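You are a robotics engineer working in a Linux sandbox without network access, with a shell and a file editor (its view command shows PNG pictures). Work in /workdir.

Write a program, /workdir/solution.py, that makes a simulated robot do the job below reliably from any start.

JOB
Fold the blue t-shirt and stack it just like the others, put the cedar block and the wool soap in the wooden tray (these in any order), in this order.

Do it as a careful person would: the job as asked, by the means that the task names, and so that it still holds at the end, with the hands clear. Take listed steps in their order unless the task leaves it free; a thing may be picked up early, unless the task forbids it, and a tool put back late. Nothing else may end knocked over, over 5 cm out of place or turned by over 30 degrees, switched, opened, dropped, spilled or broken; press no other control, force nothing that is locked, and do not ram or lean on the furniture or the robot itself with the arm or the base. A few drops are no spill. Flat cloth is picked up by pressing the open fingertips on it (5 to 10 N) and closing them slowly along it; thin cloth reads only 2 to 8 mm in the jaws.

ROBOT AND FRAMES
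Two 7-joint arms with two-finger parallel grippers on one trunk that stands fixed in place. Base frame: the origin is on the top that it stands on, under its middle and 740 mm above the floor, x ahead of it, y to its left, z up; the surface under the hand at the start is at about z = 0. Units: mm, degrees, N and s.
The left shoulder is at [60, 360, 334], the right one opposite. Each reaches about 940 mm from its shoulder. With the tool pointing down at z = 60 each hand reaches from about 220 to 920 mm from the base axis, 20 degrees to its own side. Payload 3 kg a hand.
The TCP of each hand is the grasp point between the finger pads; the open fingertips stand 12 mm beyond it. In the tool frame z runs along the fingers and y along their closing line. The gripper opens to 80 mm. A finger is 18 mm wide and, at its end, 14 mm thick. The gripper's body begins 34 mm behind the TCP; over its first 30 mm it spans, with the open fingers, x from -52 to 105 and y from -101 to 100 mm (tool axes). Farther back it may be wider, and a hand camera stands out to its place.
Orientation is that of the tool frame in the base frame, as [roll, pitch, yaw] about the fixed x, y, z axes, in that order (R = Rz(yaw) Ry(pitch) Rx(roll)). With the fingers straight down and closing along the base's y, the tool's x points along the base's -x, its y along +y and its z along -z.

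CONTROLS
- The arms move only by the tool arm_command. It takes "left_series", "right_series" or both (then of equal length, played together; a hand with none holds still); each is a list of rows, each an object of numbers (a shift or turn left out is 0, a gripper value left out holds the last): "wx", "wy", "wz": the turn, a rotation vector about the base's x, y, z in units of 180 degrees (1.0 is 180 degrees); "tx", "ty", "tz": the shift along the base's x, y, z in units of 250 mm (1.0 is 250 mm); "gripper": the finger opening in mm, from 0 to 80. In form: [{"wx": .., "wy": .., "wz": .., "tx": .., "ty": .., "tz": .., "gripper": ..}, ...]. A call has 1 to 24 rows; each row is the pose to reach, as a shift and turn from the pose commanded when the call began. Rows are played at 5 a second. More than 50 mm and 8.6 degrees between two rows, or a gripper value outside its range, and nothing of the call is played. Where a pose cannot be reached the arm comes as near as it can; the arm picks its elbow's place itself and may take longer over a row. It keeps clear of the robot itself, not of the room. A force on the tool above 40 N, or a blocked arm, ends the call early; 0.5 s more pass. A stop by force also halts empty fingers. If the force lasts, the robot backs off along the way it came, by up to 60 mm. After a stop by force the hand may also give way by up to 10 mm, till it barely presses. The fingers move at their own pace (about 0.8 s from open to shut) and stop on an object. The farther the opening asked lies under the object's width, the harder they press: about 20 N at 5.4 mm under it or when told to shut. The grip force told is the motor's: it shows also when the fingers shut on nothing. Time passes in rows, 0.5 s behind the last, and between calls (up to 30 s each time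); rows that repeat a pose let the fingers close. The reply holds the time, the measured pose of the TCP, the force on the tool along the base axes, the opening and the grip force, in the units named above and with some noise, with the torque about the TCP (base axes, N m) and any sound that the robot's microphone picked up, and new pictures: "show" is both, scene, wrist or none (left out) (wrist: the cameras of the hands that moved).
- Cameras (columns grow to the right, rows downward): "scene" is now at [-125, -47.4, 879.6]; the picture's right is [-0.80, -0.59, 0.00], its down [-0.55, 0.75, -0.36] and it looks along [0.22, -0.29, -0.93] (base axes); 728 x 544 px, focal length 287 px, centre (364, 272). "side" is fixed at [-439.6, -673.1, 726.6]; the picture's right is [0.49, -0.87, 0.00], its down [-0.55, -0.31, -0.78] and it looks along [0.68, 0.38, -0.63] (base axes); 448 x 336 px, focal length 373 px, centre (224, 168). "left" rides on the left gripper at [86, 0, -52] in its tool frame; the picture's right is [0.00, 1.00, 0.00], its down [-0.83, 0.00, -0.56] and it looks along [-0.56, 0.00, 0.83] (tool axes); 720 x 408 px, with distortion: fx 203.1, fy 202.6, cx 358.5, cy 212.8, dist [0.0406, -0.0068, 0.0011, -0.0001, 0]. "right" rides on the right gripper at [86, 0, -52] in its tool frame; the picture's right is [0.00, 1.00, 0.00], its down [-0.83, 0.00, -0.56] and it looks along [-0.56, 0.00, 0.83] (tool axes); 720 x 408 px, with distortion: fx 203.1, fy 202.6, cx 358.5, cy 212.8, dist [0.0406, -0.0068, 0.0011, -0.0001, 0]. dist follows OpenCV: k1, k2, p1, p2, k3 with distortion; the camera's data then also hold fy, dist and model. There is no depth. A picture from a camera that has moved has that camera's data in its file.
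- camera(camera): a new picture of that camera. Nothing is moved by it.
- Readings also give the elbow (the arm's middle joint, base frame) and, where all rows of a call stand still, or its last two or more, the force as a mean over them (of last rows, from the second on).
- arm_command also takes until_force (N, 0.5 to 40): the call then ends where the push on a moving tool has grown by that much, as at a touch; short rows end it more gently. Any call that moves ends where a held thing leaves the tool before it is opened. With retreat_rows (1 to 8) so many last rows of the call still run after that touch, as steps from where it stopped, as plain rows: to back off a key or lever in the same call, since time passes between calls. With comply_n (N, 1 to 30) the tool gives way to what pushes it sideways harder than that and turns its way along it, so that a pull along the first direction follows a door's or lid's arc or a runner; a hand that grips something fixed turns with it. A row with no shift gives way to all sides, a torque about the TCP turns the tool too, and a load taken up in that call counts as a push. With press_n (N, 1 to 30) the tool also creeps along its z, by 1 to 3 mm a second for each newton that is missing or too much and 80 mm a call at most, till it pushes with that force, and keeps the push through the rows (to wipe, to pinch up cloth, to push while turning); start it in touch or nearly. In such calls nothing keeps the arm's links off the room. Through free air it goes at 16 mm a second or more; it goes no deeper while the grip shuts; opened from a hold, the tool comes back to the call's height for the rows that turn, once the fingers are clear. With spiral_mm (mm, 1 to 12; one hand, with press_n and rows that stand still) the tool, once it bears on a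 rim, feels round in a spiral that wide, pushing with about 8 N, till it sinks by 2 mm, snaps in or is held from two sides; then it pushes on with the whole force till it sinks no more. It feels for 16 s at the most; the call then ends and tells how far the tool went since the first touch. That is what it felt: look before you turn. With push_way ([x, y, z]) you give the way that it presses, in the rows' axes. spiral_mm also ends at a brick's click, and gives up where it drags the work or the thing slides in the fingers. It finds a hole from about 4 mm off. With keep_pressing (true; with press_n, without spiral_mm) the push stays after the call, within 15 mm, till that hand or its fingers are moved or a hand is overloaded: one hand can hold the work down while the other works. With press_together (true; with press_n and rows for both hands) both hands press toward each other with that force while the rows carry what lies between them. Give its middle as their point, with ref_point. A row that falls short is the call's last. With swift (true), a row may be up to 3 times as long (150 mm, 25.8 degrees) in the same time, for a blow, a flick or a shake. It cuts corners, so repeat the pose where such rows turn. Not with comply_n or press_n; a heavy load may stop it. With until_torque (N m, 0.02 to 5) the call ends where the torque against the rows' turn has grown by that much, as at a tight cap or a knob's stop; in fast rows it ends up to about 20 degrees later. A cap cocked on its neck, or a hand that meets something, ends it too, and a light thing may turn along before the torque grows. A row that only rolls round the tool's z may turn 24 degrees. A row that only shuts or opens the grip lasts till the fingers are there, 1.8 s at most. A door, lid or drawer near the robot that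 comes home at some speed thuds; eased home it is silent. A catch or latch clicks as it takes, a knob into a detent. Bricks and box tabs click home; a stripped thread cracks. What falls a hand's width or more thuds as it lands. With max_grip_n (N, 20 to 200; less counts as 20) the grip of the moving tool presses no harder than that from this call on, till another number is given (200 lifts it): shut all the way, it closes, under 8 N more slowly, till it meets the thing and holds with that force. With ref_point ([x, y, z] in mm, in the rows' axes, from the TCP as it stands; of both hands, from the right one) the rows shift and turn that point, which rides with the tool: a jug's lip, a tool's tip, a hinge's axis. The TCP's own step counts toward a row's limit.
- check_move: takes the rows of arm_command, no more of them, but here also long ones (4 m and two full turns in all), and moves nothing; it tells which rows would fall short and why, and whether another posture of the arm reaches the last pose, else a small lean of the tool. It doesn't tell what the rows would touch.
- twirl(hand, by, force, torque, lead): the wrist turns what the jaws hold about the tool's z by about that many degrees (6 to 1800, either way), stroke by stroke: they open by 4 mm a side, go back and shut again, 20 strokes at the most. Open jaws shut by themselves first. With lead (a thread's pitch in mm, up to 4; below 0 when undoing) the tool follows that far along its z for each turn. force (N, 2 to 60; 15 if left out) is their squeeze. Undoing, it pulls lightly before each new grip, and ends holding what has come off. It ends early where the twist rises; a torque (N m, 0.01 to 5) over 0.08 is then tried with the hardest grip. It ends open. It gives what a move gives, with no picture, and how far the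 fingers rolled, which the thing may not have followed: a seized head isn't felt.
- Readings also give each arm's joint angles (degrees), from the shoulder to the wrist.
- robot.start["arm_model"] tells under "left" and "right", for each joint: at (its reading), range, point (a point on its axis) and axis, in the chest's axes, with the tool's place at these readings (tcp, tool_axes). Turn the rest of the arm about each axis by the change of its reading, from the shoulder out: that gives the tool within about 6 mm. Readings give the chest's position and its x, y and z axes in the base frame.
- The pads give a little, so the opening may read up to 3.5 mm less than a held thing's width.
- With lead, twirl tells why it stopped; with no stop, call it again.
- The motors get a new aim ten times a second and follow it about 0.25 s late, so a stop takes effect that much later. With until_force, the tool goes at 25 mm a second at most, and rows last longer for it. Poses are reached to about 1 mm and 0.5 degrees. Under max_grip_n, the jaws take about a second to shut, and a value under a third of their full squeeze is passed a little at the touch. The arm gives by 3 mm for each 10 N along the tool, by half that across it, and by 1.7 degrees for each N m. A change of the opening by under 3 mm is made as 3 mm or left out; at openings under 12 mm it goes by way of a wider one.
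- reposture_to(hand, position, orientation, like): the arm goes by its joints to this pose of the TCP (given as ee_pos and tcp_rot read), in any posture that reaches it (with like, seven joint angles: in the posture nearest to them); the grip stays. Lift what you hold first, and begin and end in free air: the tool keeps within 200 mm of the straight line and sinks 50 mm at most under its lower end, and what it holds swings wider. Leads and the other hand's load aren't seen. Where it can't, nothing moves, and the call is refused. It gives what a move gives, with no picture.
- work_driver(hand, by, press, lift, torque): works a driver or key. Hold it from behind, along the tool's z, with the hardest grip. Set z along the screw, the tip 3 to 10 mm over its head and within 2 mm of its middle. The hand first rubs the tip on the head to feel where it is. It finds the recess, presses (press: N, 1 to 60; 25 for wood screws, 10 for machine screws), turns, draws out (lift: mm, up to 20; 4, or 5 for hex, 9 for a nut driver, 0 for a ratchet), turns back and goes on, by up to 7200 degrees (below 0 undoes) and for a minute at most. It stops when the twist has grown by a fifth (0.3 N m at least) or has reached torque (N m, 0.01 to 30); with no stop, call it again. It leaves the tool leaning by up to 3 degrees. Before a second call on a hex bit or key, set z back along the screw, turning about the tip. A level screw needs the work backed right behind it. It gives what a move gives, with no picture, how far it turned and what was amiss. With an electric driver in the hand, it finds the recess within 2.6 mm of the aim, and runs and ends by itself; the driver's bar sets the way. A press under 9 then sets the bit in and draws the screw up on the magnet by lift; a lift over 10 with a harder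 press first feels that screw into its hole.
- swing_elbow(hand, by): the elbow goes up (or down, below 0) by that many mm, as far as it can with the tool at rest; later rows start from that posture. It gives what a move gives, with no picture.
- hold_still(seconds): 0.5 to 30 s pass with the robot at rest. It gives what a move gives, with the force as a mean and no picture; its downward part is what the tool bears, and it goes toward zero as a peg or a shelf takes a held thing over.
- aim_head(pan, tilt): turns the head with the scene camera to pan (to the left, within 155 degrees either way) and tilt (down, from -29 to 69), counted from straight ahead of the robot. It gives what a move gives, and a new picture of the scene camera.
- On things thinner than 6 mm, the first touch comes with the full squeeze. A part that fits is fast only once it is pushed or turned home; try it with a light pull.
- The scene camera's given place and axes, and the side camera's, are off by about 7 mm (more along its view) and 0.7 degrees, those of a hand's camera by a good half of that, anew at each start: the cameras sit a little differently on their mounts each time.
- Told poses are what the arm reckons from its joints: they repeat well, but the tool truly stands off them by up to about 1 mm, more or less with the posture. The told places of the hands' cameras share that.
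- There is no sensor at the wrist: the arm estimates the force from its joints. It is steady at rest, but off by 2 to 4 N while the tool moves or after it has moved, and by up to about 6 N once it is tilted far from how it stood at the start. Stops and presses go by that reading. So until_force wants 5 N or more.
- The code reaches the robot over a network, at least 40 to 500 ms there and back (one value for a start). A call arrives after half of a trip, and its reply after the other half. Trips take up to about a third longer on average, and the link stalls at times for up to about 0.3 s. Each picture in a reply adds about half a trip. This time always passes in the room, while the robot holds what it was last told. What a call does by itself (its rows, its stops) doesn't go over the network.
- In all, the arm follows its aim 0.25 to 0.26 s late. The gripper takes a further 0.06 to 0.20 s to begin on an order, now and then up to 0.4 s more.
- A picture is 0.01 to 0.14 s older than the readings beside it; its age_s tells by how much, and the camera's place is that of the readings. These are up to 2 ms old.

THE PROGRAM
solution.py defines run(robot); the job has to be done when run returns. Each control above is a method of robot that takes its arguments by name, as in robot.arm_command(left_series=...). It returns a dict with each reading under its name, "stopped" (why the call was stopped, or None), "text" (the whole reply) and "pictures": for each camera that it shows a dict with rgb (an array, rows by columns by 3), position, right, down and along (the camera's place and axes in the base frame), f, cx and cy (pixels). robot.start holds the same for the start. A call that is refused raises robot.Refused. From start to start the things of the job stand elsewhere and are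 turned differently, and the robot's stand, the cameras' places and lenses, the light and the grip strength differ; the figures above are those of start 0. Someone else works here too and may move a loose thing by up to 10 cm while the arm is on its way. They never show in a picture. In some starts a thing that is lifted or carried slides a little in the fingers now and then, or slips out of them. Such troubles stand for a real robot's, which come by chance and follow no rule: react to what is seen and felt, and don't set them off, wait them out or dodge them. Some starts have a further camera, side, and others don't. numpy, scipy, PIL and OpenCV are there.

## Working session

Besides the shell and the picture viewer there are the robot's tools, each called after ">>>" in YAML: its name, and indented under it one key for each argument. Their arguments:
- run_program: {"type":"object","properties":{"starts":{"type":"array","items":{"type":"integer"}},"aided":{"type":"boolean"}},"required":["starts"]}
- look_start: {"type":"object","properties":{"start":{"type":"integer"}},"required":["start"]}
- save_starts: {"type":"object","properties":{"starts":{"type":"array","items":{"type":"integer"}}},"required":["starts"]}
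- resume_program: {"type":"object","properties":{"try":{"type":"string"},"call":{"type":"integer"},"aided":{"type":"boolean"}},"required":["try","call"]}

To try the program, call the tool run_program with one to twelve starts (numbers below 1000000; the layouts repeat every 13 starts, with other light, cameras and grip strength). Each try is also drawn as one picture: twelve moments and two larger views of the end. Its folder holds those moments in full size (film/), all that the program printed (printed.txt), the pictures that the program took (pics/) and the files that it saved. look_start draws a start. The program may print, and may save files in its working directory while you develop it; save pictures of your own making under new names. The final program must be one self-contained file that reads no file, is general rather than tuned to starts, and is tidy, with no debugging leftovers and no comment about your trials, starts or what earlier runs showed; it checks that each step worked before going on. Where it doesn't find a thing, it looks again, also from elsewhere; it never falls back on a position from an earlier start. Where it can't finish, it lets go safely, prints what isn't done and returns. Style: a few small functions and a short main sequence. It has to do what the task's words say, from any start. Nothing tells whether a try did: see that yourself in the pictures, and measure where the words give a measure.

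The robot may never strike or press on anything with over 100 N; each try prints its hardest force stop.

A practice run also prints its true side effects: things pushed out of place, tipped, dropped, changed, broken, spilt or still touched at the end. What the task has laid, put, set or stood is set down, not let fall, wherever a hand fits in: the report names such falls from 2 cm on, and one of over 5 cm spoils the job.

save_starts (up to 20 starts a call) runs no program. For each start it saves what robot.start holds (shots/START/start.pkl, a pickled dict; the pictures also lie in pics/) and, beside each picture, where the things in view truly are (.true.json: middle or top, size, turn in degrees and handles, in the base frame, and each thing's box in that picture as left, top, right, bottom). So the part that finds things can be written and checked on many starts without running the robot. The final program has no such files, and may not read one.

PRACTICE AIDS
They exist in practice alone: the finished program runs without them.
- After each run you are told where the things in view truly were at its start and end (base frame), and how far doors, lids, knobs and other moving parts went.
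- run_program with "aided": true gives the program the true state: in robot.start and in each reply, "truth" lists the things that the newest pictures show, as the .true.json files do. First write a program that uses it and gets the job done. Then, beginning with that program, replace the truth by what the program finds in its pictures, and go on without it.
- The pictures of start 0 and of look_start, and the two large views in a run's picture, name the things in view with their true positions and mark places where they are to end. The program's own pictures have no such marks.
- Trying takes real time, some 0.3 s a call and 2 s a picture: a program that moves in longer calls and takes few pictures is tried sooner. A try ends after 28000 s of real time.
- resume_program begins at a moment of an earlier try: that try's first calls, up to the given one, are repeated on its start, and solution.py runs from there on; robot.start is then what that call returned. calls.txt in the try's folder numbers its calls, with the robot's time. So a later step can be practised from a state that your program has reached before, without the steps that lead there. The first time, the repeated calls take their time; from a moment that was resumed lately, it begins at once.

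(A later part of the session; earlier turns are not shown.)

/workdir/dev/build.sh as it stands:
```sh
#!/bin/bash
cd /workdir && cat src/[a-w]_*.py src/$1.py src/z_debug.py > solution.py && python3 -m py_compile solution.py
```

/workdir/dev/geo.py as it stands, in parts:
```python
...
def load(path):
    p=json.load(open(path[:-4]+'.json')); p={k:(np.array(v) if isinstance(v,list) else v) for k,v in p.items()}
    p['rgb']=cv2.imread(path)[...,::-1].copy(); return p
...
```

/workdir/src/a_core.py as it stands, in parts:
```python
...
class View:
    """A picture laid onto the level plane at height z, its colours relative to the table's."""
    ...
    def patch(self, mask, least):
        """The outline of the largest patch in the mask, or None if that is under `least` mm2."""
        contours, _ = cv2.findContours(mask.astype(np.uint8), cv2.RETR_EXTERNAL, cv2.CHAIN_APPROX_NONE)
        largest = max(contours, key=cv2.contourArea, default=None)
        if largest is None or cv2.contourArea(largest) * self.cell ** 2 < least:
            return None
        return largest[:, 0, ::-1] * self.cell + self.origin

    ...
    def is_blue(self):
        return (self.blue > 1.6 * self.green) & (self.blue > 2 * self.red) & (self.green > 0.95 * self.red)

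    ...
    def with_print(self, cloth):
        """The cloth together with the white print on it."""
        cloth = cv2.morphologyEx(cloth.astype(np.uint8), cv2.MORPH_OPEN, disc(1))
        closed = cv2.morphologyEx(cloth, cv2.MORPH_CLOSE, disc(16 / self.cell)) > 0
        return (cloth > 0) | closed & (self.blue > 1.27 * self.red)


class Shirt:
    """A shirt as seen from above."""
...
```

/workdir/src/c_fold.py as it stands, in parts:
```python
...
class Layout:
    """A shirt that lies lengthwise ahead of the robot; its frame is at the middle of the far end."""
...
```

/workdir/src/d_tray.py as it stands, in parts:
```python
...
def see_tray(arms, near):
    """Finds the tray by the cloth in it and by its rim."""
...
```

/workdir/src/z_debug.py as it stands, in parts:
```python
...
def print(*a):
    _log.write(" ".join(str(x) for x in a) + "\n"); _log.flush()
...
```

```bash
cd /workdir && cat src/d_tray.py src/e_things.py src/f_main.py src/x_all.py src/z_debug.py
```

```text
# ---------------------------------------------------------------- the tray and the pile

TRAY_INSIDE = np.array([258, 288])
TRAY_RIM, TRAY_FLOOR, PILE_TOP = 22, 6, 48
TRAY_LANE = 286                     # x at which the tray passes between the right arm's base and the shirt
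TRAY_Y_MIN, HAND_Y_MIN = -630, -720  # how near to the side wall the tray is set, and the hand on it goes


def see_tray(arms, near):
    """Finds the tray by the cloth in it and by its rim."""
    for shift in ((60, 0), (100, 60), (160, 260), (300, 60)):
        arms.park("right")
        picture = arms.look("right", [*np.clip(np.add(near, shift), (0, -630), (500, 60)), 330], -26)
        view = View(picture, PILE_TOP, around(near, 175 + length(shift)))
        cloth = view.with_print(view.is_cloth())
        outline = view.patch(cloth & ~view.is_blue(), 20000)
        outline = view.patch(cloth, 20000) if outline is None else outline
        if outline is None:
            continue
        view = View(picture, TRAY_RIM, around(outline.mean(axis=0), 265))
        lines = view.dark_lines()
        score, tray = max((view.match(lines, TRAY_INSIDE * scale, 5, 5, range(-15, 16))
                           for scale in np.arange(0.94, 1.04, 0.015)), key=lambda pair: pair[0])
        if score > 0.04:
            return tray
    raise Trouble("the tray is not in sight")


def slide_tray(arms, tray, way):
    """Takes the tray by its far wall, beside the pile, and slides it through the frames of the way."""
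    wall = TRAY_INSIDE[0] / 2 + 3
    hold = (wall, max(-92, *(HAND_Y_MIN - frame.world((wall, 0))[1] for frame in (tray, *way))))

    def pose(frame, z=TRAY_RIM + 2):
        return [*frame.world(hold), z], down(frame.yaw + 90)

    arms.travel("right", *pose(tray, 200))
    arms.go({"right": [(*pose(tray, 55), 30)]})
    if arms.move({"right": [pose(tray)]}, step=12, until_force=10):
        arms.grip(["right"], 0)
        if 1 < arms.width("right") < 10:
            arms.move({"right": [pose(stop) for stop in way]}, step=14)
    arms.grip(["right"], 24)
    arms.move({"right": [([*arms.at("right")[:2], 180],)]})


def move_tray(arms, tray, goal):
    """Slides the tray along its lane till it is seen to stand at the goal."""
    for _ in range(4):
        lane = [(TRAY_LANE, np.clip(y, TRAY_Y_MIN, -170)) for y in (tray.centre[1], goal[1])]
        stops = [*lane, goal] if length(tray.centre - goal) > 110 else [goal]
        slide_tray(arms, tray, [Frame(stop, 0) for stop in stops])
        tray = see_tray(arms, arms.at("right")[:2] + (-130, 90))
        if length(tray.centre - goal) < 11:
            return tray
    raise Trouble("the tray could not be slid to its place")


def extent(arms, tray, z, kind):
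    """The least and the greatest coordinates of the cloth of this kind in the tray."""
    arms.park("right")
    view = View(arms.look("left", [*tray.world((70, 36)), 330], -22), z, around(tray.centre, 172), 1.5)
    arms.park("left")
    outline = view.patch(view.with_print(kind(view)), 15000)
    if outline is None:
        raise Trouble("no shirt lies in the tray")
    return np.percentile(tray.local(outline), (1.5, 98.5), axis=0)


def draw_onto(arms, packet, pile):
    """Draws the folded shirt by its fold up onto the pile, whose frame is at its middle."""
    start = Frame(packet.frame.world((-packet.length, 0)), packet.frame.yaw)
    take_end(arms, start, 30, -1, 18)
    end = 41 - (packet.length + 8) / 2
    stages = [abreast(pile.world((u, 0)), END_SPAN, PILE_TOP + z, pile.yaw, roll)
              for u, z, roll in ((120, 60, 0), (20, 60, -5), (end + 26, 45, -12), (end, 26, -12))]
    arms.go(together(abreast(start.world((15, 0)), END_SPAN, 75, start.yaw), *stages), step=15)
    check_hold(arms)
    let_go(arms, dict.fromkeys(HANDS, -pile.axes[0]), opening=34)
    arms.park("left", "right")


def stack(arms, tray):
    """Stacks the folded shirt that lies behind the tray; tells whether its edges meet the pile's."""
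    try:
        pile = extent(arms, tray, PILE_TOP - 8, View.is_cloth)
        draw_onto(arms, see_packet(arms), Frame(tray.world(pile.mean(axis=0)), tray.yaw))
        stacked = extent(arms, see_tray(arms, tray.centre), PILE_TOP + 20, View.is_blue)
        return np.abs(stacked - pile).max() < 19
    except Trouble:
        arms.clear()
        return False


def lift_off(arms, tray):
    """Hangs the shirt from the left hand, clear of the tray."""
    spot = see_shirt(arms, (380, 0, 420), PILE_TOP).centre
    floor = PILE_TOP * (np.abs(tray.local(spot)) < TRAY_INSIDE / 2 + 25).all()
    pinch(arms, {"left": (spot, down(-50))}, 70, (floor + 30, floor + PINCH_Z))
    arms.go({"left": [([max(spot[0], 280), spot[1], 380],), ([430, 330, 560], down())]})


def stack_in_tray(arms, home):
    """Slides the tray up to the folded shirt, stacks the shirt, and slides the tray back."""
    packet = see_packet(arms)
    x, y = packet.shirt.outline[:, 0].min(), packet.frame.world((-packet.length, 0))[1]
    tray = move_tray(arms, see_tray(arms, home), (min(x - 177, TRAY_LANE), np.clip(y, -10, 10) - 36))
    try:
        if stack(arms, tray):
            return True
        lift_off(arms, tray)
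        return False
    finally:
        move_tray(arms, see_tray(arms, tray.centre), home)


# ---------------------------------------------------------------- the block and the soap

THINGS = {"cedar block": (np.array([50, 30]), View.is_cedar), "wool soap": (np.array([56, 36]), View.is_soap)}
LEAST_SCORE = {"cedar block": 0.5, "wool soap": 0.66}
THING_TOP, THING_HOLD = 20, 20
STRIP = -103                        # where, across the tray, the free strip beside the pile runs
SLOTS = {"cedar block": -45, "wool soap": 45}
ASIDE = {"cedar block": (545, -550), "wool soap": (545, -670)}


def things_in(picture, near, floor=0, leeway=0.0):
    view = View(picture, floor + THING_TOP - 2, around(near, 230), 1.5, wood=500)
    found = {name: view.match(kind(view), size, 20, 8, np.arange(0, 180, 5)) for name, (size, kind) in THINGS.items()}
    return {name: frame for name, (score, frame) in found.items() if score > LEAST_SCORE[name] - leeway}


def lean_at(spot, least):
    """The nearer to its base the right hand works, the more it has to lean."""
    return np.interp(length(np.subtract(spot, BASES["right"])), (170, 320), (-40, -least))


def see_things(arms, name, near):
    """Finds the named thing, then looks at it from close above; gives all that this look shows."""
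    for place in (near, (400, -480), (550, -650), (400, -300), (330, -660)):
        arms.park("right")
        for z in (260, 130, 130):
            lean = lean_at(place, 14)
            x = min(place[0] - z * math.tan(math.radians(lean + 14)), 600)
            found = things_in(arms.look("right", [x, max(place[1], -700), z], lean), place)
            if name not in found:
                break
            if z == 130 and length(found[name].centre - place) < 20:
                return found
            place = found[name].centre
    raise Trouble("the %s is not in sight" % name)


def ends_are_free(thing, size, others):
    """Whether neither the other thing nor the arm's base keeps the fingers from the thing's ends."""
    tips = thing.world([(size[0] / 2 + 18, 0), (-size[0] / 2 - 18, 0)])
    base = np.abs(thing.local(BASES["right"]))
    return (length(base) > 245 or base[1] > base[0]) and not any(
        (np.abs(frame.local(tips)) < THINGS[name][0] / 2 + 14).all(axis=1).any() for name, frame in others.items())


def pick(arms, name, near, least_lean=7):
    """Takes the thing by its ends, else by its sides; gives the hand's lean."""
    for _ in range(3):
        found = see_things(arms, name, near)
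        thing, size = found.pop(name), THINGS[name][0]
        axis = 0 if ends_are_free(thing, size, found) else 1
        near, lean, opening = thing.centre, lean_at(thing.centre, least_lean), min(size[axis] + 26, 80)
        turn = down(nearest_turn(thing.yaw + 90 - 90 * axis, -20), lean)
        hold = np.array([*near, THING_HOLD])
        above = hold - turn.apply([0, 0, 95])
        arms.go({"right": [(above + [0, 0, 20], turn, opening), (above,)]})
        if arms.move({"right": [(hold,)]}, step=12, until_force=10):
            arms.grip(["right"], 0)
            if abs(arms.width("right") - size[axis] + 1) < 6:
                return lean
        arms.grip(["right"], opening)
        arms.move({"right": [(above,)]})
    raise Trouble("the %s could not be taken" % name)


def carry(arms, way, turn, floor):
    """Carries the held thing low along the way and sets it down; tells whether it got there."""
    width, z = arms.width("right"), THING_HOLD + TRAY_RIM + 9
    arrived = arms.move({"right": [([*arms.at("right")[:2], z],), *(([*stop, z], turn) for stop in way)]}, step=25)
    held = arms.width("right") > width - 5
    if held:
        arms.move({"right": [([*arms.at("right")[:2], floor + THING_HOLD],)]}, step=10, until_force=7)
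    arms.grip(["right"], min(width + 16, 80))
    arms.move({"right": [([*arms.at("right")[:2], 150],)]})
    return arrived and held


def set_aside(arms, name):
    """Takes the thing out of the tray's way."""
    near = (380, -470)
    for _ in range(5):
        lean = pick(arms, name, near)
        if carry(arms, [ASIDE[name]], down(0, lean), 0):
            return
        near = arms.at("right")[:2]
    raise Trouble("the %s could not be moved" % name)


def see_in_tray(arms, home):
    """Gives the tray's frame, and where in it the things lie that are inside."""
    tray = see_tray(arms, home)
    picture = arms.look("right", [*tray.world((70, -50)), 220], -14)
    found = things_in(picture, tray.world((0, STRIP)), TRAY_FLOOR, 0.2)
    places = {name: tray.local(frame.centre) for name, frame in found.items()}
    return tray, {name: place for name, place in places.items() if (np.abs(place) < TRAY_INSIDE / 2 - 10).all()}


def put_in_tray(arms, name, home):
    """Sets the thing down on the free strip beside the pile."""
    near = ASIDE[name]
    tray, inside = see_in_tray(arms, home)
    for _ in range(5):
        taken = next((place[0] for other, place in inside.items() if other != name), -SLOTS[name])
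        along = np.clip(taken - math.copysign(90, taken), -76, 76)
        lean = pick(arms, name, near, 10)
        way = [tray.world(stop) for stop in ((350, 0), (250, STRIP), (along, STRIP))]
        carry(arms, way, down(tray.yaw - 90, lean), TRAY_FLOOR)
        near = np.maximum(arms.at("right")[:2], (300, -700))
        tray, inside = see_in_tray(arms, home)
        if name in inside:
            return
    raise Trouble("the %s is not in the tray" % name)


# ---------------------------------------------------------------- the job

def persist(tries, step, arms, *arguments):
    """Repeats a step till it works."""
    for _ in range(tries - 1):
        try:
            return step(arms, *arguments)
        except Trouble:
            arms.clear()
    return step(arms, *arguments)


def fold_and_stack(arms):
    """Gives the place where the tray then stands."""
    persist(6, fold, arms)
    for name in reversed(THINGS):
        persist(2, set_aside, arms, name)
    x, y = see_tray(arms, (150, -620)).centre
    home = np.array([x, y + np.clip(TRAY_Y_MIN - y, -15, 36)])
    for _ in range(3):
        if stack_in_tray(arms, home):
            return home
        arms.park("right")
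        trail(arms, "left", 1)
        persist(6, fold, arms)
    raise Trouble("the shirt does not lie squarely on the pile")


def run(robot):
    arms = Arms(robot)
    to_do = ["fold and stack the blue t-shirt", *("put the %s in the tray" % name for name in THINGS)]
    try:
        home = fold_and_stack(arms)
        to_do.pop(0)
        for name in THINGS:
            persist(2, put_in_tray, arms, name, home)
            to_do.pop(0)
    except Trouble as trouble:
        print("Not done, because %s: %s." % (trouble, "; ".join(to_do)))
    with contextlib.suppress(Trouble):
        arms.clear()

TRACED = "pinch scoop drag_out trail spread fold_fit loosen draw_sleeves fold_side fold_in_half fold see_tray extent slide_tray move_tray draw_onto stack lift_off stack_in_tray things_in pick carry set_aside see_in_tray put_in_tray see_packet"
LIMIT = 1100


# ---- development only
import pickle as _pickle, traceback as _tb, time as _time
_log = open("log.txt", "w")
_print = print
def print(*a):
    _log.write(" ".join(str(x) for x in a) + "\n"); _log.flush()
np.set_printoptions(precision=1, suppress=True, legacy="1.25", linewidth=200)
def _i(v): return np.round(v).astype(int).tolist()
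_LIMIT = globals().get("LIMIT", 1e9)
_S = dict(call=0, look=0, pts=[], depth=0)
def _fmt(v):
    if isinstance(v, (Arms, View)): return ""
    if isinstance(v, np.ndarray): return str(_i(v)) if v.size <= 6 else "arr"
    if isinstance(v, (float, np.floating)): return "%.3g" % v if abs(v) < 100 else "%.0f" % v
    if isinstance(v, (tuple, list)): return "(" + ",".join(_fmt(x) for x in v[:8]) + ")"
    if isinstance(v, dict): return "pic" if "rgb" in v else "{" + ",".join("%s:%s" % (k, _fmt(x)) for k, x in v.items()) + "}"
    if isinstance(v, Rotation): return "R"
    if hasattr(v, "__dict__") and not callable(v):
        return type(v).__name__ + "<" + " ".join("%s=%s" % (k, _fmt(x)) for k, x in v.__dict__.items() if _fmt(x) not in ("", "arr")) + ">"
    return getattr(v, "__name__", str(v))
class _Proxy:
    def __init__(s, robot): s._r = robot; s.start = robot.start; s.Refused = robot.Refused
    def __getattr__(s, name):
        f = getattr(s._r, name)
        def call(**kw):
            _S["call"] += 1
            try: r = f(**kw)
            except Exception as e:
                print("    #%d %s REFUSED %s" % (_S["call"], name, str(e)[:200])); raise
            if name == "camera":
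                t = r.get("truth")
                if isinstance(t, dict): t = t.get("things", t)
                _S["look"] += 1
                _pickle.dump(dict(pic=r["pictures"][kw["camera"]], truth=t, time=r.get("time"), notes=dict(pts=_S["pts"])), open("look%02d.pkl" % _S["look"], "wb"))
                _S["pts"] = []
                print("LOOK", _S["look"], "#%d" % _S["call"], [(_i(x["own_corners"]), _i(x["neck"]), x["top_z"]) for x in t or [] if "blue" in x["name"]])
            elif "left_ee_pos" in r:
                hands = [h for h in HANDS if h + "_series" in kw or kw.get("hand") == h]
                print("    #%d %.0f" % (_S["call"], r["time"]), "" if name == "arm_command" else name, "STOP(%s)" % r["stopped"][:110] if r.get("stopped") else "",
                      *["%s %s w%.1f f%s" % (h[0], _i(r[h + "_ee_pos"]), r[h + "_grip_width"], _i(r[h + "_ft_force"])) + (" ODD %s" % _i(r[h + "_joint angles"]) if abs(r[h + "_joint angles"][2]) > 70 else " q%s" % _i(r[h + "_joint angles"])).replace(", ", ",") for h in hands])
                if r["time"] > _LIMIT: raise SystemError("time cap")
            return r
        return call
_play = Arms.play
def _dplay(self, paths, **options):
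    ok = _play(self, paths, **options)
    if not ok and not ("until_force" in options and self.reading["stopped"]):
        print("    SHORT want", [_i(p[-1][0]) for p in paths.values()], [_i(self.reading[h + "_joint angles"]) for h in paths])
    return ok
Arms.play = _dplay
def _trace(f):
    def g(*a, **k):
        if f.__name__ in ("pinch", "scoop"): _S["pts"] += [np.array(v[0][:2]) for v in a[1].values()]
        print(">", f.__name__, *[_fmt(x) for x in a], _fmt(k) if k else "")
        t = _time.process_time()
        try: r = f(*a, **k)
        except Trouble as e:
            print("< TROUBLE", f.__name__, e); raise
        if r is not None: print("<", f.__name__, _fmt(r))
        return r
    g.__name__ = f.__name__
    return g
for _n in TRACED.split():
    if _n in globals(): globals()[_n] = _trace(globals()[_n])
_run = run
def run(robot):
    try: _run(_Proxy(robot))
    except Exception: print(_tb.format_exc())
_li = Layout.__init__
def _dli(self, *a, **k):
    _li(self, *a, **k)
    print("  layout", _fmt(self.frame), "len %.0f" % self.length, "widths", _i(self.widths[::3]), "print", self.shirt.print_area, "sleeves", _i(self.sleeve(1)), _i(self.sleeve(-1)))
Layout.__init__ = _dli
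```

```bash
cd /workdir && dev/build.sh x_all && ls runs | tail -12 && cat dev/ev.py && cat dev/stages.py && cat dev/errs.sh && cat dev/t5.py
```

```text
032_start76
032_start77
033_start61
034_start61
035_start78
035_start79
035_start80
035_start81
035_start82
035_start83
035_start84
035_start85
"""ev.py glob: blue shirt against the teal one in the last looks that show both"""
import sys,glob,pickle,numpy as np
for d in sorted(glob.glob('/workdir/runs/'+sys.argv[1])):
    fs=sorted(glob.glob(d+'/look*.pkl'))
    for f in (fs[::-1] if len(sys.argv)<3 else [d+'/look%02d.pkl'%int(k) for k in sys.argv[2:]]):
        t={x['name']:x for x in pickle.load(open(f,'rb'))['truth'] or []}
        if 'blue tie-dyed t-shirt' in t and 'folded teal t-shirt' in t:
            b,p=t['blue tie-dyed t-shirt'],t['folded teal t-shirt']; a=np.radians(p['yaw']+90); R=np.array([[np.cos(a),np.sin(a)],[-np.sin(a),np.cos(a)]])
            loc=lambda q:np.round((np.array(q)[...,:2]-p['centre'][:2])@R.T).astype(int).tolist()
            print(d[-11:],f[-6:-4],'teal',p['size'][:2],p['yaw'],'corners',loc(b['corners']),'neck',loc(b['neck']),'own',loc(b['own_corners']),'top',b['top_z'])
            if len(sys.argv)<3: break
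"""stages.py glob [cell]: for each fold attempt: flat, after first side, band, packet, stacked"""
import sys,glob,re; sys.path.insert(0,'/workdir/dev')
from looks import *
s=float(sys.argv[2]) if len(sys.argv)>2 else 2.0
ims=[]
for d in [d for g in sys.argv[1].split(',') for d in sorted(glob.glob('/workdir/runs/'+g))]:
    last=0; rows=[]; want=None
    for l in open(d+'/log.txt'):
        if l.startswith('LOOK'):
            last=int(l.split()[1])
            if want: rows[-1][want]=last; want=None
        elif l.startswith('> fold_side'):
            if not rows or rows[-1].get(1): rows.append({0:last})
            else: rows[-1][1]=last
            if len(rows[-1])==2: want=2
        elif l.startswith('> fold_in_half'): want=3
        elif l.startswith('> draw_onto') and rows: want=4
        elif l.startswith('< TROUBLE fold '): 
            want=None
            if rows: rows[-1].setdefault(1,rows[-1][0])
    for r in rows:
        for k,(box,z) in enumerate((((180,690,-280,280),5),((180,690,-200,200),5),((180,690,-150,150),8),((420,690,-135,135),22),((130,400,-135,135),66))):
            c=s if k<3 else s*270/510
            h,w=int((box[1]-box[0])/c),int((box[3]-box[2])/c)
            im=tile(d+'/look%02d.pkl'%r[k],box,c,z) if k in r else np.zeros((h,w,3),np.uint8)
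            ims.append(cv2.resize(im,(w,int(510/s))))
rows=[np.hstack(ims[i:i+5]) for i in range(0,len(ims),5)]
a,b=(int(sys.argv[3]),int(sys.argv[4])) if len(sys.argv)>4 else (0,99)
print(len(rows)); cv2.imwrite('/workdir/pics/t.png',np.vstack(rows[a:b]))
#!/bin/bash
for d in /workdir/runs/$1*; do echo == ${d##*start}; grep -B${2:-1} -E "TROUBLE|STOP|SHORT|Error|REFUSED" $d/log.txt | grep -v "^--" | grep -v "changed by as much" | grep -v "^> pull_taut" | cut -c1-230; done
import sys,glob,pickle,re; sys.path.insert(0,'/workdir/dev')
exec(''.join(open(f).read() for f in sorted(glob.glob('/workdir/src/[a-w]_*.py'))).replace("return {name: frame for name, (score, frame) in found.items() if score > LEAST_SCORE[name] - leeway}","return found"))
if len(sys.argv)>2: NW=int(sys.argv[2])
np.set_printoptions(precision=0,suppress=True,linewidth=200)
from multiprocessing import Pool
def job(a):
    f,near,floor=a
    d=pickle.load(open(f,'rb')); t={x['name']:x for x in d['truth'] or []}
    if not t: return []
    if floor: near=near+(0,-103)
    r=things_in(d['pic'],near,floor); out=[]
    for n,(s,fr) in r.items():
        e=length(fr.centre-t[n]['centre'][:2]) if n in t else -1
        inv = n in t and np.abs(np.array(t[n]['centre'][:2])-near).max()<(185 if d['pic']['position'][2]>250 else 100)
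        out.append((f[-20:-4],floor,n,float(s),float(e),inv))
    return out
jobs=[]
for d in sorted(glob.glob('/workdir/runs/'+sys.argv[1])):
    for l in open(d+'/log.txt'):
        if l.startswith('LOOK'): k=int(l.split()[1])
        m=re.match(r'> things_in pic [\[(]([-0-9.]+), ?([-0-9.]+)[\])] ?(\d*)',l)
        if m: jobs.append((d+'/look%02d.pkl'%k,np.array([float(m[1]),float(m[2])]),int(m[3] or 0)))
R=sum(Pool(4).map(job,jobs),[])
for n in THINGS:
    for fl in (0,6):
        good=sorted((round(s,2),f) for f,fo,m,s,e,inv in R if m==n and fo==fl and 0<=e<12 and inv)
        bad=sorted(((round(s,2),f,round(e)) for f,fo,m,s,e,inv in R if m==n and fo==fl and not 0<=e<12),reverse=True)
        miss=[(f,round(s,2),round(e)) for f,fo,m,s,e,inv in R if m==n and fo==fl and inv and not 0<=e<12]
        print(n,fl,len(good),'lowest good',good[:4],'\n     highest bad',bad[:4],'\n     miss',miss[:5])
```

```bash
cd /workdir && cat > dev/t7.py <<'EOF'
import sys,glob,pickle,re; sys.path.insert(0,'/workdir/dev')
exec(''.join(open(f).read() for f in sorted(glob.glob('/workdir/src/[a-w]_*.py'))))
np.set_printoptions(precision=0,suppress=True,linewidth=200)
for d in sorted(glob.glob('/workdir/runs/'+sys.argv[1])):
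    L=open(d+'/log.txt').read().split('\n'); k=0; n=0; m=0
    for i,l in enumerate(L):
        if l.startswith('LOOK'): k=int(l.split()[1])
        if l.startswith('  layout') and n<30 and L[i+1].startswith('> fold_side') :
            n+=1
            pic=pickle.load(open(d+'/look%02d.pkl'%k,'rb'))['pic']
            v=View(pic,5); o=v.patch(v.with_print(v.is_blue()),8000); s=Shirt(v,o); la=Layout(s)
            print(d[-7:],k,la.frame.centre,round(la.frame.yaw,1),round(la.length),la.widths[::3],s.print_area,'|',l[:110])
        if l.startswith('< see_tray') and m<3:
            m+=1
            pic=pickle.load(open(d+'/look%02d.pkl'%k,'rb'))['pic']
            near=np.array([float(x) for x in re.search(r'centre=\[(-?\d+), (-?\d+)',l).groups()])
            class A:
                def park(s,*a): pass
                def look(s,*a): return pic
            print('   tray',see_tray(A(),near+(10,-10)).centre,near)
EOF
timeout 500 python3 dev/t7.py '035*'
```

```text
start78 8 [622.  21.] -7.3 400 [319. 319. 320. 322. 322. 323.] 0.0 |   layout Frame<centre=[622, 21] yaw=-7.31 axes=[[1, 0], [0, 1]]> len 400 widths [319, 319, 320, 322, 322, 323]
start78 19 [628.  10.] 0.3 418 [312. 310. 314. 316. 318. 318.] 0.0 |   layout Frame<centre=[628, 10] yaw=0.274 axes=[[1, 0], [0, 1]]> len 418 widths [310, 310, 314, 316, 318, 318]
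start78 34 [636.  12.] 6.5 420 [310. 312. 313. 315. 315. 318.] 0.0 |   layout Frame<centre=[636, 12] yaw=6.58 axes=[[1, 0], [0, 1]]> len 420 widths [310, 311, 313, 315, 315, 318] 
   tray [ 115. -621.] [ 116. -621.]
   tray [ 116. -621.] [ 116. -621.]
   tray [258. -42.] [258. -42.]
start79 9 [624.  14.] 1.7 400 [308. 308. 310. 312. 310. 312.] 0.0 |   layout Frame<centre=[624, 14] yaw=1.86 axes=[[1, 0], [0, 1]]> len 400 widths [306, 308, 310, 312, 310, 312] 
start79 22 [622.   8.] 5.1 400 [308. 310. 312. 313. 313. 312.] 0.0 |   layout Frame<centre=[622, 8] yaw=5 axes=[[1, 0], [0, 1]]> len 400 widths [308, 310, 312, 313, 313, 312] prin
start80 9 [618.   9.] 2.3 389 [301. 305. 307. 309. 311. 311.] 0.0 |   layout Frame<centre=[618, 9] yaw=2.31 axes=[[1, 0], [0, 1]]> len 389 widths [300, 305, 307, 308, 311, 311] p
start81 9 [634.  16.] 2.0 430 [316. 314. 315. 317. 318. 317.] 0.0 |   layout Frame<centre=[634, 17] yaw=2.16 axes=[[1, 0], [0, 1]]> len 430 widths [314, 314, 315, 317, 318, 317] 
   tray [ 113. -652.] [ 113. -650.]
   tray [ 112. -652.] [ 112. -652.]
   tray [266. -28.] [266. -28.]
start82 9 [600. -48.] -2.8 396 [302. 303. 305. 307. 311. 315.] 0.0 |   layout Frame<centre=[600, -48] yaw=-2.83 axes=[[1, 0], [0, 1]]> len 396 widths [302, 303, 305, 307, 311, 315
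   tray [ 102. -667.] [ 102. -666.]
   tray [ 100. -667.] [ 101. -665.]
   tray [264. -50.] [262. -50.]
start83 9 [612. -57.] 0.3 422 [306. 306. 308. 310. 312. 312.] 0.0 |   layout Frame<centre=[612, -57] yaw=0.175 axes=[[1, 0], [0, 1]]> len 422 widths [306, 306, 308, 310, 312, 312
start83 31 [620.  16.] 4.2 403 [312. 312. 313. 314. 313. 313.] 0.0 |   layout Frame<centre=[620, 16] yaw=4.13 axes=[[1, 0], [0, 1]]> len 403 widths [311, 311, 313, 314, 311, 313] 
   tray [ 102. -631.] [ 103. -631.]
   tray [ 103. -632.] [ 103. -632.]
   tray [265. -38.] [265. -36.]
start84 9 [628.  -3.] -1.7 421 [308. 306. 308. 310. 310. 310.] 0.0 |   layout Frame<centre=[628, -3] yaw=-1.66 axes=[[1, 0], [0, 1]]> len 421 widths [308, 306, 308, 310, 310, 310]
   tray [ 119. -651.] [ 118. -651.]
   tray [ 118. -651.] [ 118. -651.]
   tray [262. -46.] [262. -46.]
start85 8 [639.  17.] -1.3 426 [318. 316. 320. 318. 320. 322.] 0.0 |   layout Frame<centre=[639, 16] yaw=-1.82 axes=[[1, 0], [0, 1]]> len 426 widths [316, 316, 320, 318, 320, 320]
   tray [ 120. -645.] [ 120. -645.]
   tray [ 121. -645.] [ 121. -645.]
   tray [264. -26.] [264. -26.]
```

>>> run_program:
  starts: [86,87,88,89,90,91,92,93]
  aided: true

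```text
start 86: the program ran to its end; ended at 813 s after 333 calls; force stops 0; side effects: none; picture: runs/036_start86/film.png
truly, at the start (base frame, mm): blue tie-dyed t-shirt middle [172.0, -134.0, 32.0], its own corners (two of the hem, then the upper outer ends) [[251.0, -129.0, 1.0], [179.0, -139.0, 1.0], [123.0, -36.0, 1.0], [227.0, -211.0, 1.0]], the middle of its top edge [88.0, -112.0, 5.0], 21% lying open; cedar block middle [303.0, -458.0, 10.0], turned -89.0 degrees; market tray top [123.0, -624.0, 6.0], turned -94.0 degrees; wool soap middle [360.0, -444.0, 10.0], turned -95.0 degrees; folded teal t-shirt middle [122.0, -588.0, 37.0], turned -93.0 degrees; folded purple t-shirt middle [129.0, -590.0, 16.0], turned -94.0 degrees; wooden tray middle [123.0, -624.0, 11.0], turned -94.0 degrees
truly, at the end (base frame, mm): blue tie-dyed t-shirt middle [108.0, -593.0, 59.0], its own corners (two of the hem, then the upper outer ends) [[217.0, -574.0, 54.0], [224.0, -646.0, 59.0], [66.0, -595.0, 55.0], [114.0, -630.0, 66.0]], the middle of its top edge [216.0, -587.0, 56.0], 31% lying open; cedar block middle [62.0, -741.0, 16.0], turned 180.0 degrees; market tray top [115.0, -629.0, 6.0], turned -90.0 degrees; wool soap middle [143.0, -738.0, 16.0], turned -180.0 degrees; folded teal t-shirt middle [111.0, -593.0, 37.0], turned -89.0 degrees; folded purple t-shirt middle [118.0, -591.0, 16.0], turned -91.0 degrees

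start 87: the program ran to its end; ended at 636 s after 284 calls; force stops 0; side effects: none; picture: runs/036_start87/film.png
truly, at the start (base frame, mm): blue tie-dyed t-shirt middle [172.0, -134.0, 32.0], its own corners (two of the hem, then the upper outer ends) [[251.0, -129.0, 1.0], [179.0, -139.0, 1.0], [123.0, -36.0, 1.0], [227.0, -211.0, 1.0]], the middle of its top edge [88.0, -112.0, 5.0], 21% lying open; cedar block middle [289.0, -445.0, 10.0], turned -101.0 degrees; market tray top [107.0, -632.0, 6.0], turned -90.0 degrees; wool soap middle [377.0, -483.0, 10.0], turned -63.0 degrees; folded teal t-shirt middle [103.0, -596.0, 37.0], turned -90.0 degrees; folded purple t-shirt middle [111.0, -595.0, 16.0], turned -91.0 degrees; wooden tray middle [107.0, -632.0, 11.0], turned -90.0 degrees
truly, at the end (base frame, mm): blue tie-dyed t-shirt middle [97.0, -597.0, 61.0], its own corners (two of the hem, then the upper outer ends) [[169.0, -567.0, 67.0], [182.0, -631.0, 66.0], [96.0, -574.0, 52.0], [88.0, -581.0, 59.0]], the middle of its top edge [209.0, -600.0, 51.0], 28% lying open; cedar block middle [60.0, -739.0, 16.0], turned 180.0 degrees; market tray top [107.0, -635.0, 6.0], turned -91.0 degrees; wool soap middle [150.0, -736.0, 16.0], turned 180.0 degrees; folded teal t-shirt middle [103.0, -599.0, 37.0], turned -90.0 degrees; folded purple t-shirt middle [111.0, -599.0, 16.0], turned -91.0 degrees

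start 88: the program ran to its end; ended at 644 s after 281 calls; force stops 0; side effects: none; picture: runs/036_start88/film.png
truly, at the start (base frame, mm): blue tie-dyed t-shirt middle [172.0, -134.0, 32.0], its own corners (two of the hem, then the upper outer ends) [[251.0, -129.0, 1.0], [179.0, -139.0, 1.0], [123.0, -36.0, 1.0], [227.0, -211.0, 1.0]], the middle of its top edge [88.0, -112.0, 5.0], 21% lying open; cedar block middle [288.0, -447.0, 10.0], turned -100.0 degrees; market tray top [103.0, -644.0, 6.0], turned -90.0 degrees; wool soap middle [366.0, -478.0, 10.0], turned -71.0 degrees; folded teal t-shirt middle [100.0, -608.0, 37.0], turned -89.0 degrees; folded purple t-shirt middle [107.0, -606.0, 16.0], turned -90.0 degrees
truly, at the end (base frame, mm): blue tie-dyed t-shirt middle [94.0, -594.0, 59.0], its own corners (two of the hem, then the upper outer ends) [[186.0, -544.0, 59.0], [196.0, -633.0, 56.0], [93.0, -568.0, 52.0], [124.0, -616.0, 57.0]], the middle of its top edge [210.0, -595.0, 54.0], 28% lying open; cedar block middle [59.0, -731.0, 16.0], turned -179.0 degrees; market tray top [105.0, -633.0, 6.0], turned -90.0 degrees; wool soap middle [152.0, -733.0, 16.0], turned 179.0 degrees; folded teal t-shirt middle [102.0, -597.0, 37.0], turned -90.0 degrees; folded purple t-shirt middle [109.0, -596.0, 16.0], turned -91.0 degrees

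start 89: the program ran to its end; ended at 655 s after 281 calls; force stops 0; side effects: none; picture: runs/036_start89/film.png
truly, at the start (base frame, mm): blue tie-dyed t-shirt middle [172.0, -134.0, 32.0], its own corners (two of the hem, then the upper outer ends) [[251.0, -129.0, 1.0], [179.0, -139.0, 1.0], [123.0, -36.0, 1.0], [227.0, -211.0, 1.0]], the middle of its top edge [88.0, -112.0, 5.0], 21% lying open; cedar block middle [296.0, -445.0, 10.0], turned -100.0 degrees; wool soap middle [378.0, -445.0, 10.0], turned -94.0 degrees; folded teal t-shirt middle [115.0, -596.0, 37.0], turned -87.0 degrees; folded purple t-shirt middle [125.0, -593.0, 16.0], turned -88.0 degrees; wooden tray middle [120.0, -632.0, 11.0], turned -88.0 degrees
truly, at the end (base frame, mm): blue tie-dyed t-shirt middle [116.0, -588.0, 59.0], its own corners (two of the hem, then the upper outer ends) [[206.0, -565.0, 61.0], [211.0, -615.0, 63.0], [122.0, -556.0, 61.0], [137.0, -605.0, 57.0]], the middle of its top edge [228.0, -591.0, 51.0], 28% lying open; cedar block middle [71.0, -730.0, 16.0], turned -180.0 degrees; market tray top [119.0, -629.0, 6.0], turned -90.0 degrees; wool soap middle [159.0, -730.0, 16.0], turned -180.0 degrees; folded teal t-shirt middle [115.0, -593.0, 37.0], turned -90.0 degrees; folded purple t-shirt middle [122.0, -592.0, 16.0], turned -91.0 degrees

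start 90: the program ran to its end; ended at 745 s after 285 calls; force stops 0; side effects: none; picture: runs/036_start90/film.png
truly, at the start (base frame, mm): blue tie-dyed t-shirt middle [172.0, -134.0, 32.0], its own corners (two of the hem, then the upper outer ends) [[251.0, -129.0, 1.0], [179.0, -139.0, 1.0], [123.0, -36.0, 1.0], [227.0, -211.0, 1.0]], the middle of its top edge [88.0, -112.0, 5.0], 21% lying open; cedar block middle [301.0, -441.0, 10.0], turned -60.0 degrees; market tray top [128.0, -665.0, 6.0], turned -89.0 degrees; wool soap middle [382.0, -444.0, 10.0], turned -102.0 degrees; folded teal t-shirt middle [124.0, -630.0, 37.0], turned -89.0 degrees; folded purple t-shirt middle [132.0, -628.0, 16.0], turned -90.0 degrees; wooden tray middle [128.0, -665.0, 11.0], turned -89.0 degrees
truly, at the end (base frame, mm): blue tie-dyed t-shirt middle [126.0, -592.0, 59.0], its own corners (two of the hem, then the upper outer ends) [[200.0, -555.0, 61.0], [205.0, -619.0, 56.0], [120.0, -594.0, 52.0], [148.0, -623.0, 65.0]], the middle of its top edge [242.0, -603.0, 47.0], 30% lying open; cedar block middle [84.0, -737.0, 16.0], turned 180.0 degrees; market tray top [130.0, -634.0, 6.0], turned -91.0 degrees; wool soap middle [179.0, -733.0, 16.0], turned -180.0 degrees; folded teal t-shirt middle [127.0, -598.0, 37.0], turned -90.0 degrees; folded purple t-shirt middle [134.0, -597.0, 16.0], turned -91.0 degrees; wooden tray middle [130.0, -634.0, 11.0], turned -91.0 degrees

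start 91: the program ran to its end; ended at 302 s after 143 calls; force stops 0; side effects: none; picture: runs/036_start91/film.png
truly, at the start (base frame, mm): blue tie-dyed t-shirt middle [172.0, -134.0, 32.0], its own corners (two of the hem, then the upper outer ends) [[251.0, -130.0, 1.0], [179.0, -139.0, 1.0], [123.0, -36.0, 1.0], [227.0, -211.0, 1.0]], the middle of its top edge [88.0, -112.0, 5.0], 21% lying open; cedar block middle [313.0, -477.0, 10.0], turned -116.0 degrees; wool soap middle [376.0, -483.0, 10.0], turned -79.0 degrees; folded teal t-shirt middle [108.0, -586.0, 37.0], turned -85.0 degrees; folded purple t-shirt middle [117.0, -581.0, 16.0], turned -87.0 degrees; wooden tray middle [114.0, -621.0, 11.0], turned -86.0 degrees
truly, at the end (base frame, mm): blue tie-dyed t-shirt middle [532.0, 22.0, 14.0], its own corners (two of the hem, then the upper outer ends) [[622.0, 52.0, 8.0], [630.0, -14.0, 11.0], [496.0, 35.0, 15.0], [549.0, 2.0, 9.0]], the middle of its top edge [650.0, 21.0, 6.0], 28% lying open; cedar block middle [313.0, -477.0, 10.0], turned -116.0 degrees; wool soap middle [376.0, -483.0, 10.0], turned -79.0 degrees; folded teal t-shirt middle [108.0, -586.0, 37.0], turned -85.0 degrees; folded purple t-shirt middle [117.0, -581.0, 16.0], turned -87.0 degrees

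start 92: the program ran to its end; ended at 1036 s after 473 calls; force stops 0; side effects: none; picture: runs/036_start92/film.png
truly, at the start (base frame, mm): blue tie-dyed t-shirt middle [172.0, -134.0, 32.0], its own corners (two of the hem, then the upper outer ends) [[251.0, -129.0, 1.0], [179.0, -139.0, 1.0], [123.0, -36.0, 1.0], [227.0, -211.0, 1.0]], the middle of its top edge [88.0, -112.0, 5.0], 21% lying open; cedar block middle [299.0, -473.0, 10.0], turned -111.0 degrees; market tray top [120.0, -618.0, 6.0], turned -90.0 degrees; wool soap middle [399.0, -484.0, 10.0], turned -97.0 degrees; folded teal t-shirt middle [116.0, -582.0, 37.0], turned -89.0 degrees; folded purple t-shirt middle [124.0, -580.0, 16.0], turned -90.0 degrees; wooden tray middle [120.0, -618.0, 11.0], turned -90.0 degrees
truly, at the end (base frame, mm): blue tie-dyed t-shirt middle [113.0, -591.0, 59.0], its own corners (two of the hem, then the upper outer ends) [[213.0, -556.0, 53.0], [208.0, -648.0, 57.0], [123.0, -550.0, 60.0], [92.0, -599.0, 62.0]], the middle of its top edge [215.0, -605.0, 52.0], 30% lying open; cedar block middle [70.0, -733.0, 16.0], turned -180.0 degrees; market tray top [118.0, -631.0, 6.0], turned -90.0 degrees; wool soap middle [158.0, -729.0, 16.0], turned 180.0 degrees; folded teal t-shirt middle [115.0, -595.0, 37.0], turned -90.0 degrees; folded purple t-shirt middle [122.0, -594.0, 16.0], turned -91.0 degrees

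start 93: the program ran to its end; ended at 612 s after 287 calls; force stops 0; side effects: none; picture: runs/036_start93/film.png
truly, at the start (base frame, mm): blue tie-dyed t-shirt middle [172.0, -134.0, 32.0], its own corners (two of the hem, then the upper outer ends) [[251.0, -129.0, 1.0], [179.0, -139.0, 1.0], [123.0, -36.0, 1.0], [227.0, -211.0, 1.0]], the middle of its top edge [88.0, -112.0, 5.0], 21% lying open; cedar block middle [311.0, -460.0, 10.0], turned -95.0 degrees; wool soap middle [369.0, -469.0, 10.0], turned -97.0 degrees
truly, at the end (base frame, mm): blue tie-dyed t-shirt middle [115.0, -585.0, 60.0], its own corners (two of the hem, then the upper outer ends) [[207.0, -562.0, 54.0], [170.0, -625.0, 60.0], [135.0, -554.0, 58.0], [138.0, -633.0, 64.0]], the middle of its top edge [222.0, -589.0, 47.0], 27% lying open; cedar block middle [78.0, -730.0, 16.0], turned -180.0 degrees; market tray top [120.0, -626.0, 6.0], turned -90.0 degrees; wool soap middle [171.0, -727.0, 16.0], turned -180.0 degrees; folded teal t-shirt middle [109.0, -590.0, 37.0], turned -90.0 degrees; folded purple t-shirt middle [122.0, -589.0, 16.0], turned -91.0 degrees
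```

```bash
cd /workdir && python3 dev/ev.py '036*'; dev/errs.sh 036; tail -30 runs/036_start91/log.txt | cut -c1-250; python3 dev/stages.py '036*' 2.4 0 9
```

```text
036_start86 45 teal [189.0, 229.0] -89.0 corners [[-101, -84], [116, -98], [128, 91], [-86, 98]] neck [105, 4] own [[106, 17], [112, -55], [-45, -1], [2, -37]] top 83.0
036_start87 37 teal [189.0, 229.0] -90.0 corners [[-101, 94], [-101, -91], [102, -85], [93, 95]] neck [106, -1] own [[66, 32], [79, -32], [-7, 25], [-15, 18]] top 85.0
036_start88 37 teal [189.0, 229.0] -90.0 corners [[-104, 84], [-104, -91], [100, -88], [91, 112]] neck [108, 2] own [[84, 53], [94, -36], [-9, 29], [22, -19]] top 80.0
036_start89 37 teal [189.0, 229.0] -90.0 corners [[-98, 92], [-94, -90], [112, -77], [105, 102]] neck [113, 2] own [[91, 28], [96, -22], [7, 37], [22, -12]] top 79.0
036_start90 37 teal [189.0, 229.0] -90.0 corners [[-98, 99], [-98, -87], [104, -87], [90, 107]] neck [115, -5] own [[73, 43], [78, -21], [-7, 4], [21, -25]] top 81.0
036_start91 15 teal [189.0, 229.0] -85.0 corners [[389, 666], [382, 473], [576, 470], [584, 658]] neck [593, 557] own [[568, 591], [570, 524], [441, 585], [491, 547]] top 40.0
036_start92 57 teal [189.0, 229.0] -90.0 corners [[-101, -81], [110, -93], [117, 96], [-91, 103]] neck [100, -10] own [[98, 39], [93, -53], [8, 45], [-23, -4]] top 93.0
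036_start93 37 teal [189.0, 229.0] -90.0 corners [[-96, -75], [93, -93], [113, 85], [-84, 98]] neck [113, 1] own [[98, 28], [61, -35], [26, 36], [29, -43]] top 81.0
== 86
> carry  ((545,-550)) R 0 
    #157 370  STOP(stopped in row 5 (right hand): the held thing left the tool; the commanded pose is now the measured one) r [343, -476, 50] w6.7 f[-1, 0, -1] q[-35,10,13,158,-18,34,-5]
    SHORT want [[545, -550, 51]] [[-35, 10, 13, 158, -18, 34, -5]]
    #275 675   r [61, -731, 51] w49.4 f[2, 1, 1] q[-47,17,-37,153,26,26,-18]
> carry  ([457, -628],[357, -731],[144, -731]) R 6 
    #301 738  STOP(stopped in row 11 (right hand): the held thing left the tool; the commanded pose is now the measured one) r [479, -638, 51] w0.0 f[2, 0, -1] q[-16,27,-17,129,24,35,14]
    SHORT want [[144, -731, 51]] [[-16, 27, -17, 129, 24, 35, 14]]
    #320 783   r [142, -730, 51] w55.4 f[1, 1, 0] q[-41,17,-32,151,26,27,-7]
== 87
    #244 552   r [59, -734, 51] w49.3 f[2, 0, 0] q[-47,17,-37,152,25,26,-18]
== 88
    #143 317   r [544, -671, 51] w55.2 f[1, 1, 0] q[-31,33,-1,116,-5,37,-28]
    #241 554   r [59, -730, 51] w49.1 f[1, 0, 0] q[-48,17,-37,153,26,26,-18]
    #268 616   r [152, -732, 51] w55.2 f[1, 0, -1] q[-39,17,-32,151,28,27,-7]
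== 89
    #143 323   r [544, -670, 50] w55.2 f[1, 0, -2] q[-33,33,1,116,-7,37,-26]
    #241 558   r [71, -730, 51] w49.3 f[1, -1, -1] q[-46,17,-37,153,26,26,-17]
    #268 623   r [159, -730, 51] w55.3 f[1, 0, 0] q[-39,17,-32,151,28,27,-6]
== 90
    #147 375   r [545, -670, 51] w55.2 f[-2, 2, 1] q[-33,33,1,116,-7,37,-26]
    #245 645   r [84, -733, 51] w49.2 f[0, -1, 2] q[-45,17,-36,152,27,26,-16]
== 91
> things_in pic (550,-650) 
< TROUBLE things_in the table is not in sight
< TROUBLE pick the table is not in sight
< TROUBLE set_aside the table is not in sight
> things_in pic (550,-650) 
< TROUBLE things_in the table is not in sight
< TROUBLE pick the table is not in sight
< TROUBLE set_aside the table is not in sight
== 92
    #48 116   l [400, 186, 379] w3.6 f[-1, 0, -1] q[12,-32,13,142,8,70,-70] r [400, -186, 379] w5.2 f[-2, -1, 0] q[5,-33,19,142,11,70,-73]
    #81 183   l [367, 141, 30] w1.9 f[0, 0, 0] q[17,18,11,156,-30,7,56] r [336, -178, 30] w3.8 f[-1, 0, -1] q[26,14,2,165,-19,1,48]
    #108 238 reposture_to  r [346, -128, 134] w80.0 f[-2, -2, 2] q[11,-7,30,162,8,25,43]
    #109 reposture_to REFUSED it found no way there; nothing moved
< TROUBLE scoop it found no way there; nothing moved
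< TROUBLE fold_side it found no way there; nothing moved
< TROUBLE fold it found no way there; nothing moved
    #164 364   l [400, 143, 379] w2.5 f[0, -1, 1] q[10,-29,19,139,10,69,-66] r [400, -143, 380] w3.6 f[-1, 1, -3] q[12,-29,18,139,9,69,-66]
    #203 460   l [400, 193, 380] w3.6 f[0, 0, 0] q[11,-33,13,143,8,70,-70] r [400, -192, 380] w4.2 f[-4, -2, 0] q[6,-33,17,142,10,70,-73]
> carry  ([467, -630],[365, -731],[70, -726]) R 6 
    #395 873  STOP(stopped in row 4 (right hand): the held thing left the tool; the commanded pose is now the measured one) r [533, -558, 51] w28.3 f[-1, -1, 2] q[-11,28,-11,126,7,36,-12]
    SHORT want [[70, -726, 51]] [[-11, 28, -11, 126, 7, 36, -12]]
> carry  ([466, -630],[364, -731],[69, -726]) R 6 
    #413 907  STOP(stopped in row 13 (right hand): the held thing left the tool; the commanded pose is now the measured one) r [478, -616, 51] w5.2 f[-4, 1, 0] q[-14,25,-17,132,27,33,23]
    SHORT want [[69, -726, 51]] [[-14, 25, -17, 132, 27, 33, 23]]
    #433 949   r [70, -726, 51] w49.4 f[-4, -1, 2] q[-46,16,-37,154,25,25,-16]
== 93
    #163 329   r [544, -550, 51] w49.6 f[-1, 0, -1] q[-31,31,10,120,-16,47,-9]
LOOK 13 #129 [([[622, 52, 8], [630, -14, 11], [496, 35, 15], [549, 2, 9]], [650, 21, 6], 40.0)]
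> things_in pic (550,-650) 
< TROUBLE things_in the table is not in sight
< TROUBLE pick the table is not in sight
< TROUBLE set_aside the table is not in sight
    #130 285   l [430, 480, 300] w79.8 f[-1, 0, 2] q[-20,-26,2,150,1,56,-19] r [550, -649, 260] w79.5 f[0, 1, 1] q[-15,15,-15,108,-3,69,-28]
    #131 287   r [429, -480, 300] w79.5 f[0, -1, -1] q[-8,-18,-8,140,-7,71,-12]
    #132 288 reposture_to  r [430, -480, 300] w79.5 f[0, -1, 1] q[-19,-26,1,150,1,56,-19]
> set_aside  wool soap 
> pick  wool soap (380,-470) 
    #133 289 reposture_to  r [379, -470, 260] w79.5 f[2, 2, 2] q[-29,-24,12,152,1,65,-19]
LOOK 14 #134 [([[622, 52, 8], [630, -14, 11], [496, 35, 15], [549, 2, 9]], [650, 21, 6], 40.0)]
> things_in pic (380,-470) 
< things_in {cedar block:Frame<centre=[315, -478] yaw=65 axes=[[0, 1], [-1, 0]]>}
    #135 291 reposture_to  r [430, -480, 300] w79.5 f[0, 0, -1] q[-20,-26,2,150,1,56,-18]
    #136 293 reposture_to  r [400, -480, 260] w79.5 f[-1, 0, 1] q[-30,-20,12,149,0,64,-19]
LOOK 15 #137 [([[622, 52, 8], [630, -14, 11], [496, 35, 15], [549, 2, 9]], [650, 21, 6], 40.0)]
> things_in pic (400,-480) 
< things_in {cedar block:Frame<centre=[316, -478] yaw=65 axes=[[0, 1], [-1, 0]]>}
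    #138 295 reposture_to  r [430, -480, 300] w79.5 f[-1, -1, 0] q[-20,-26,2,150,1,56,-18]
    #139 297 reposture_to  r [550, -651, 260] w79.5 f[0, 0, 3] q[-14,15,-15,108,-3,69,-28]
LOOK 16 #140 [([[622, 52, 8], [630, -14, 11], [496, 35, 15], [549, 2, 9]], [650, 21, 6], 40.0)]
> things_in pic (550,-650) 
< TROUBLE things_in the table is not in sight
< TROUBLE pick the table is not in sight
< TROUBLE set_aside the table is not in sight
Not done, because the table is not in sight: fold and stack the blue t-shirt; put the cedar block in the tray; put the wool soap in the tray.
    #141 298   l [430, 480, 300] w79.8 f[-1, 0, 2] q[-20,-26,2,150,1,56,-19] r [550, -650, 260] w79.5 f[0, 0, 3] q[-14,15,-15,108,-3,69,-28]
    #142 300   r [430, -480, 300] w79.5 f[1, 0, -1] q[-7,-18,-9,140,-6,71,-12]
    #143 302 reposture_to  r [430, -480, 300] w79.5 f[1, 2, 1] q[-20,-26,2,150,1,56,-19]
9
```

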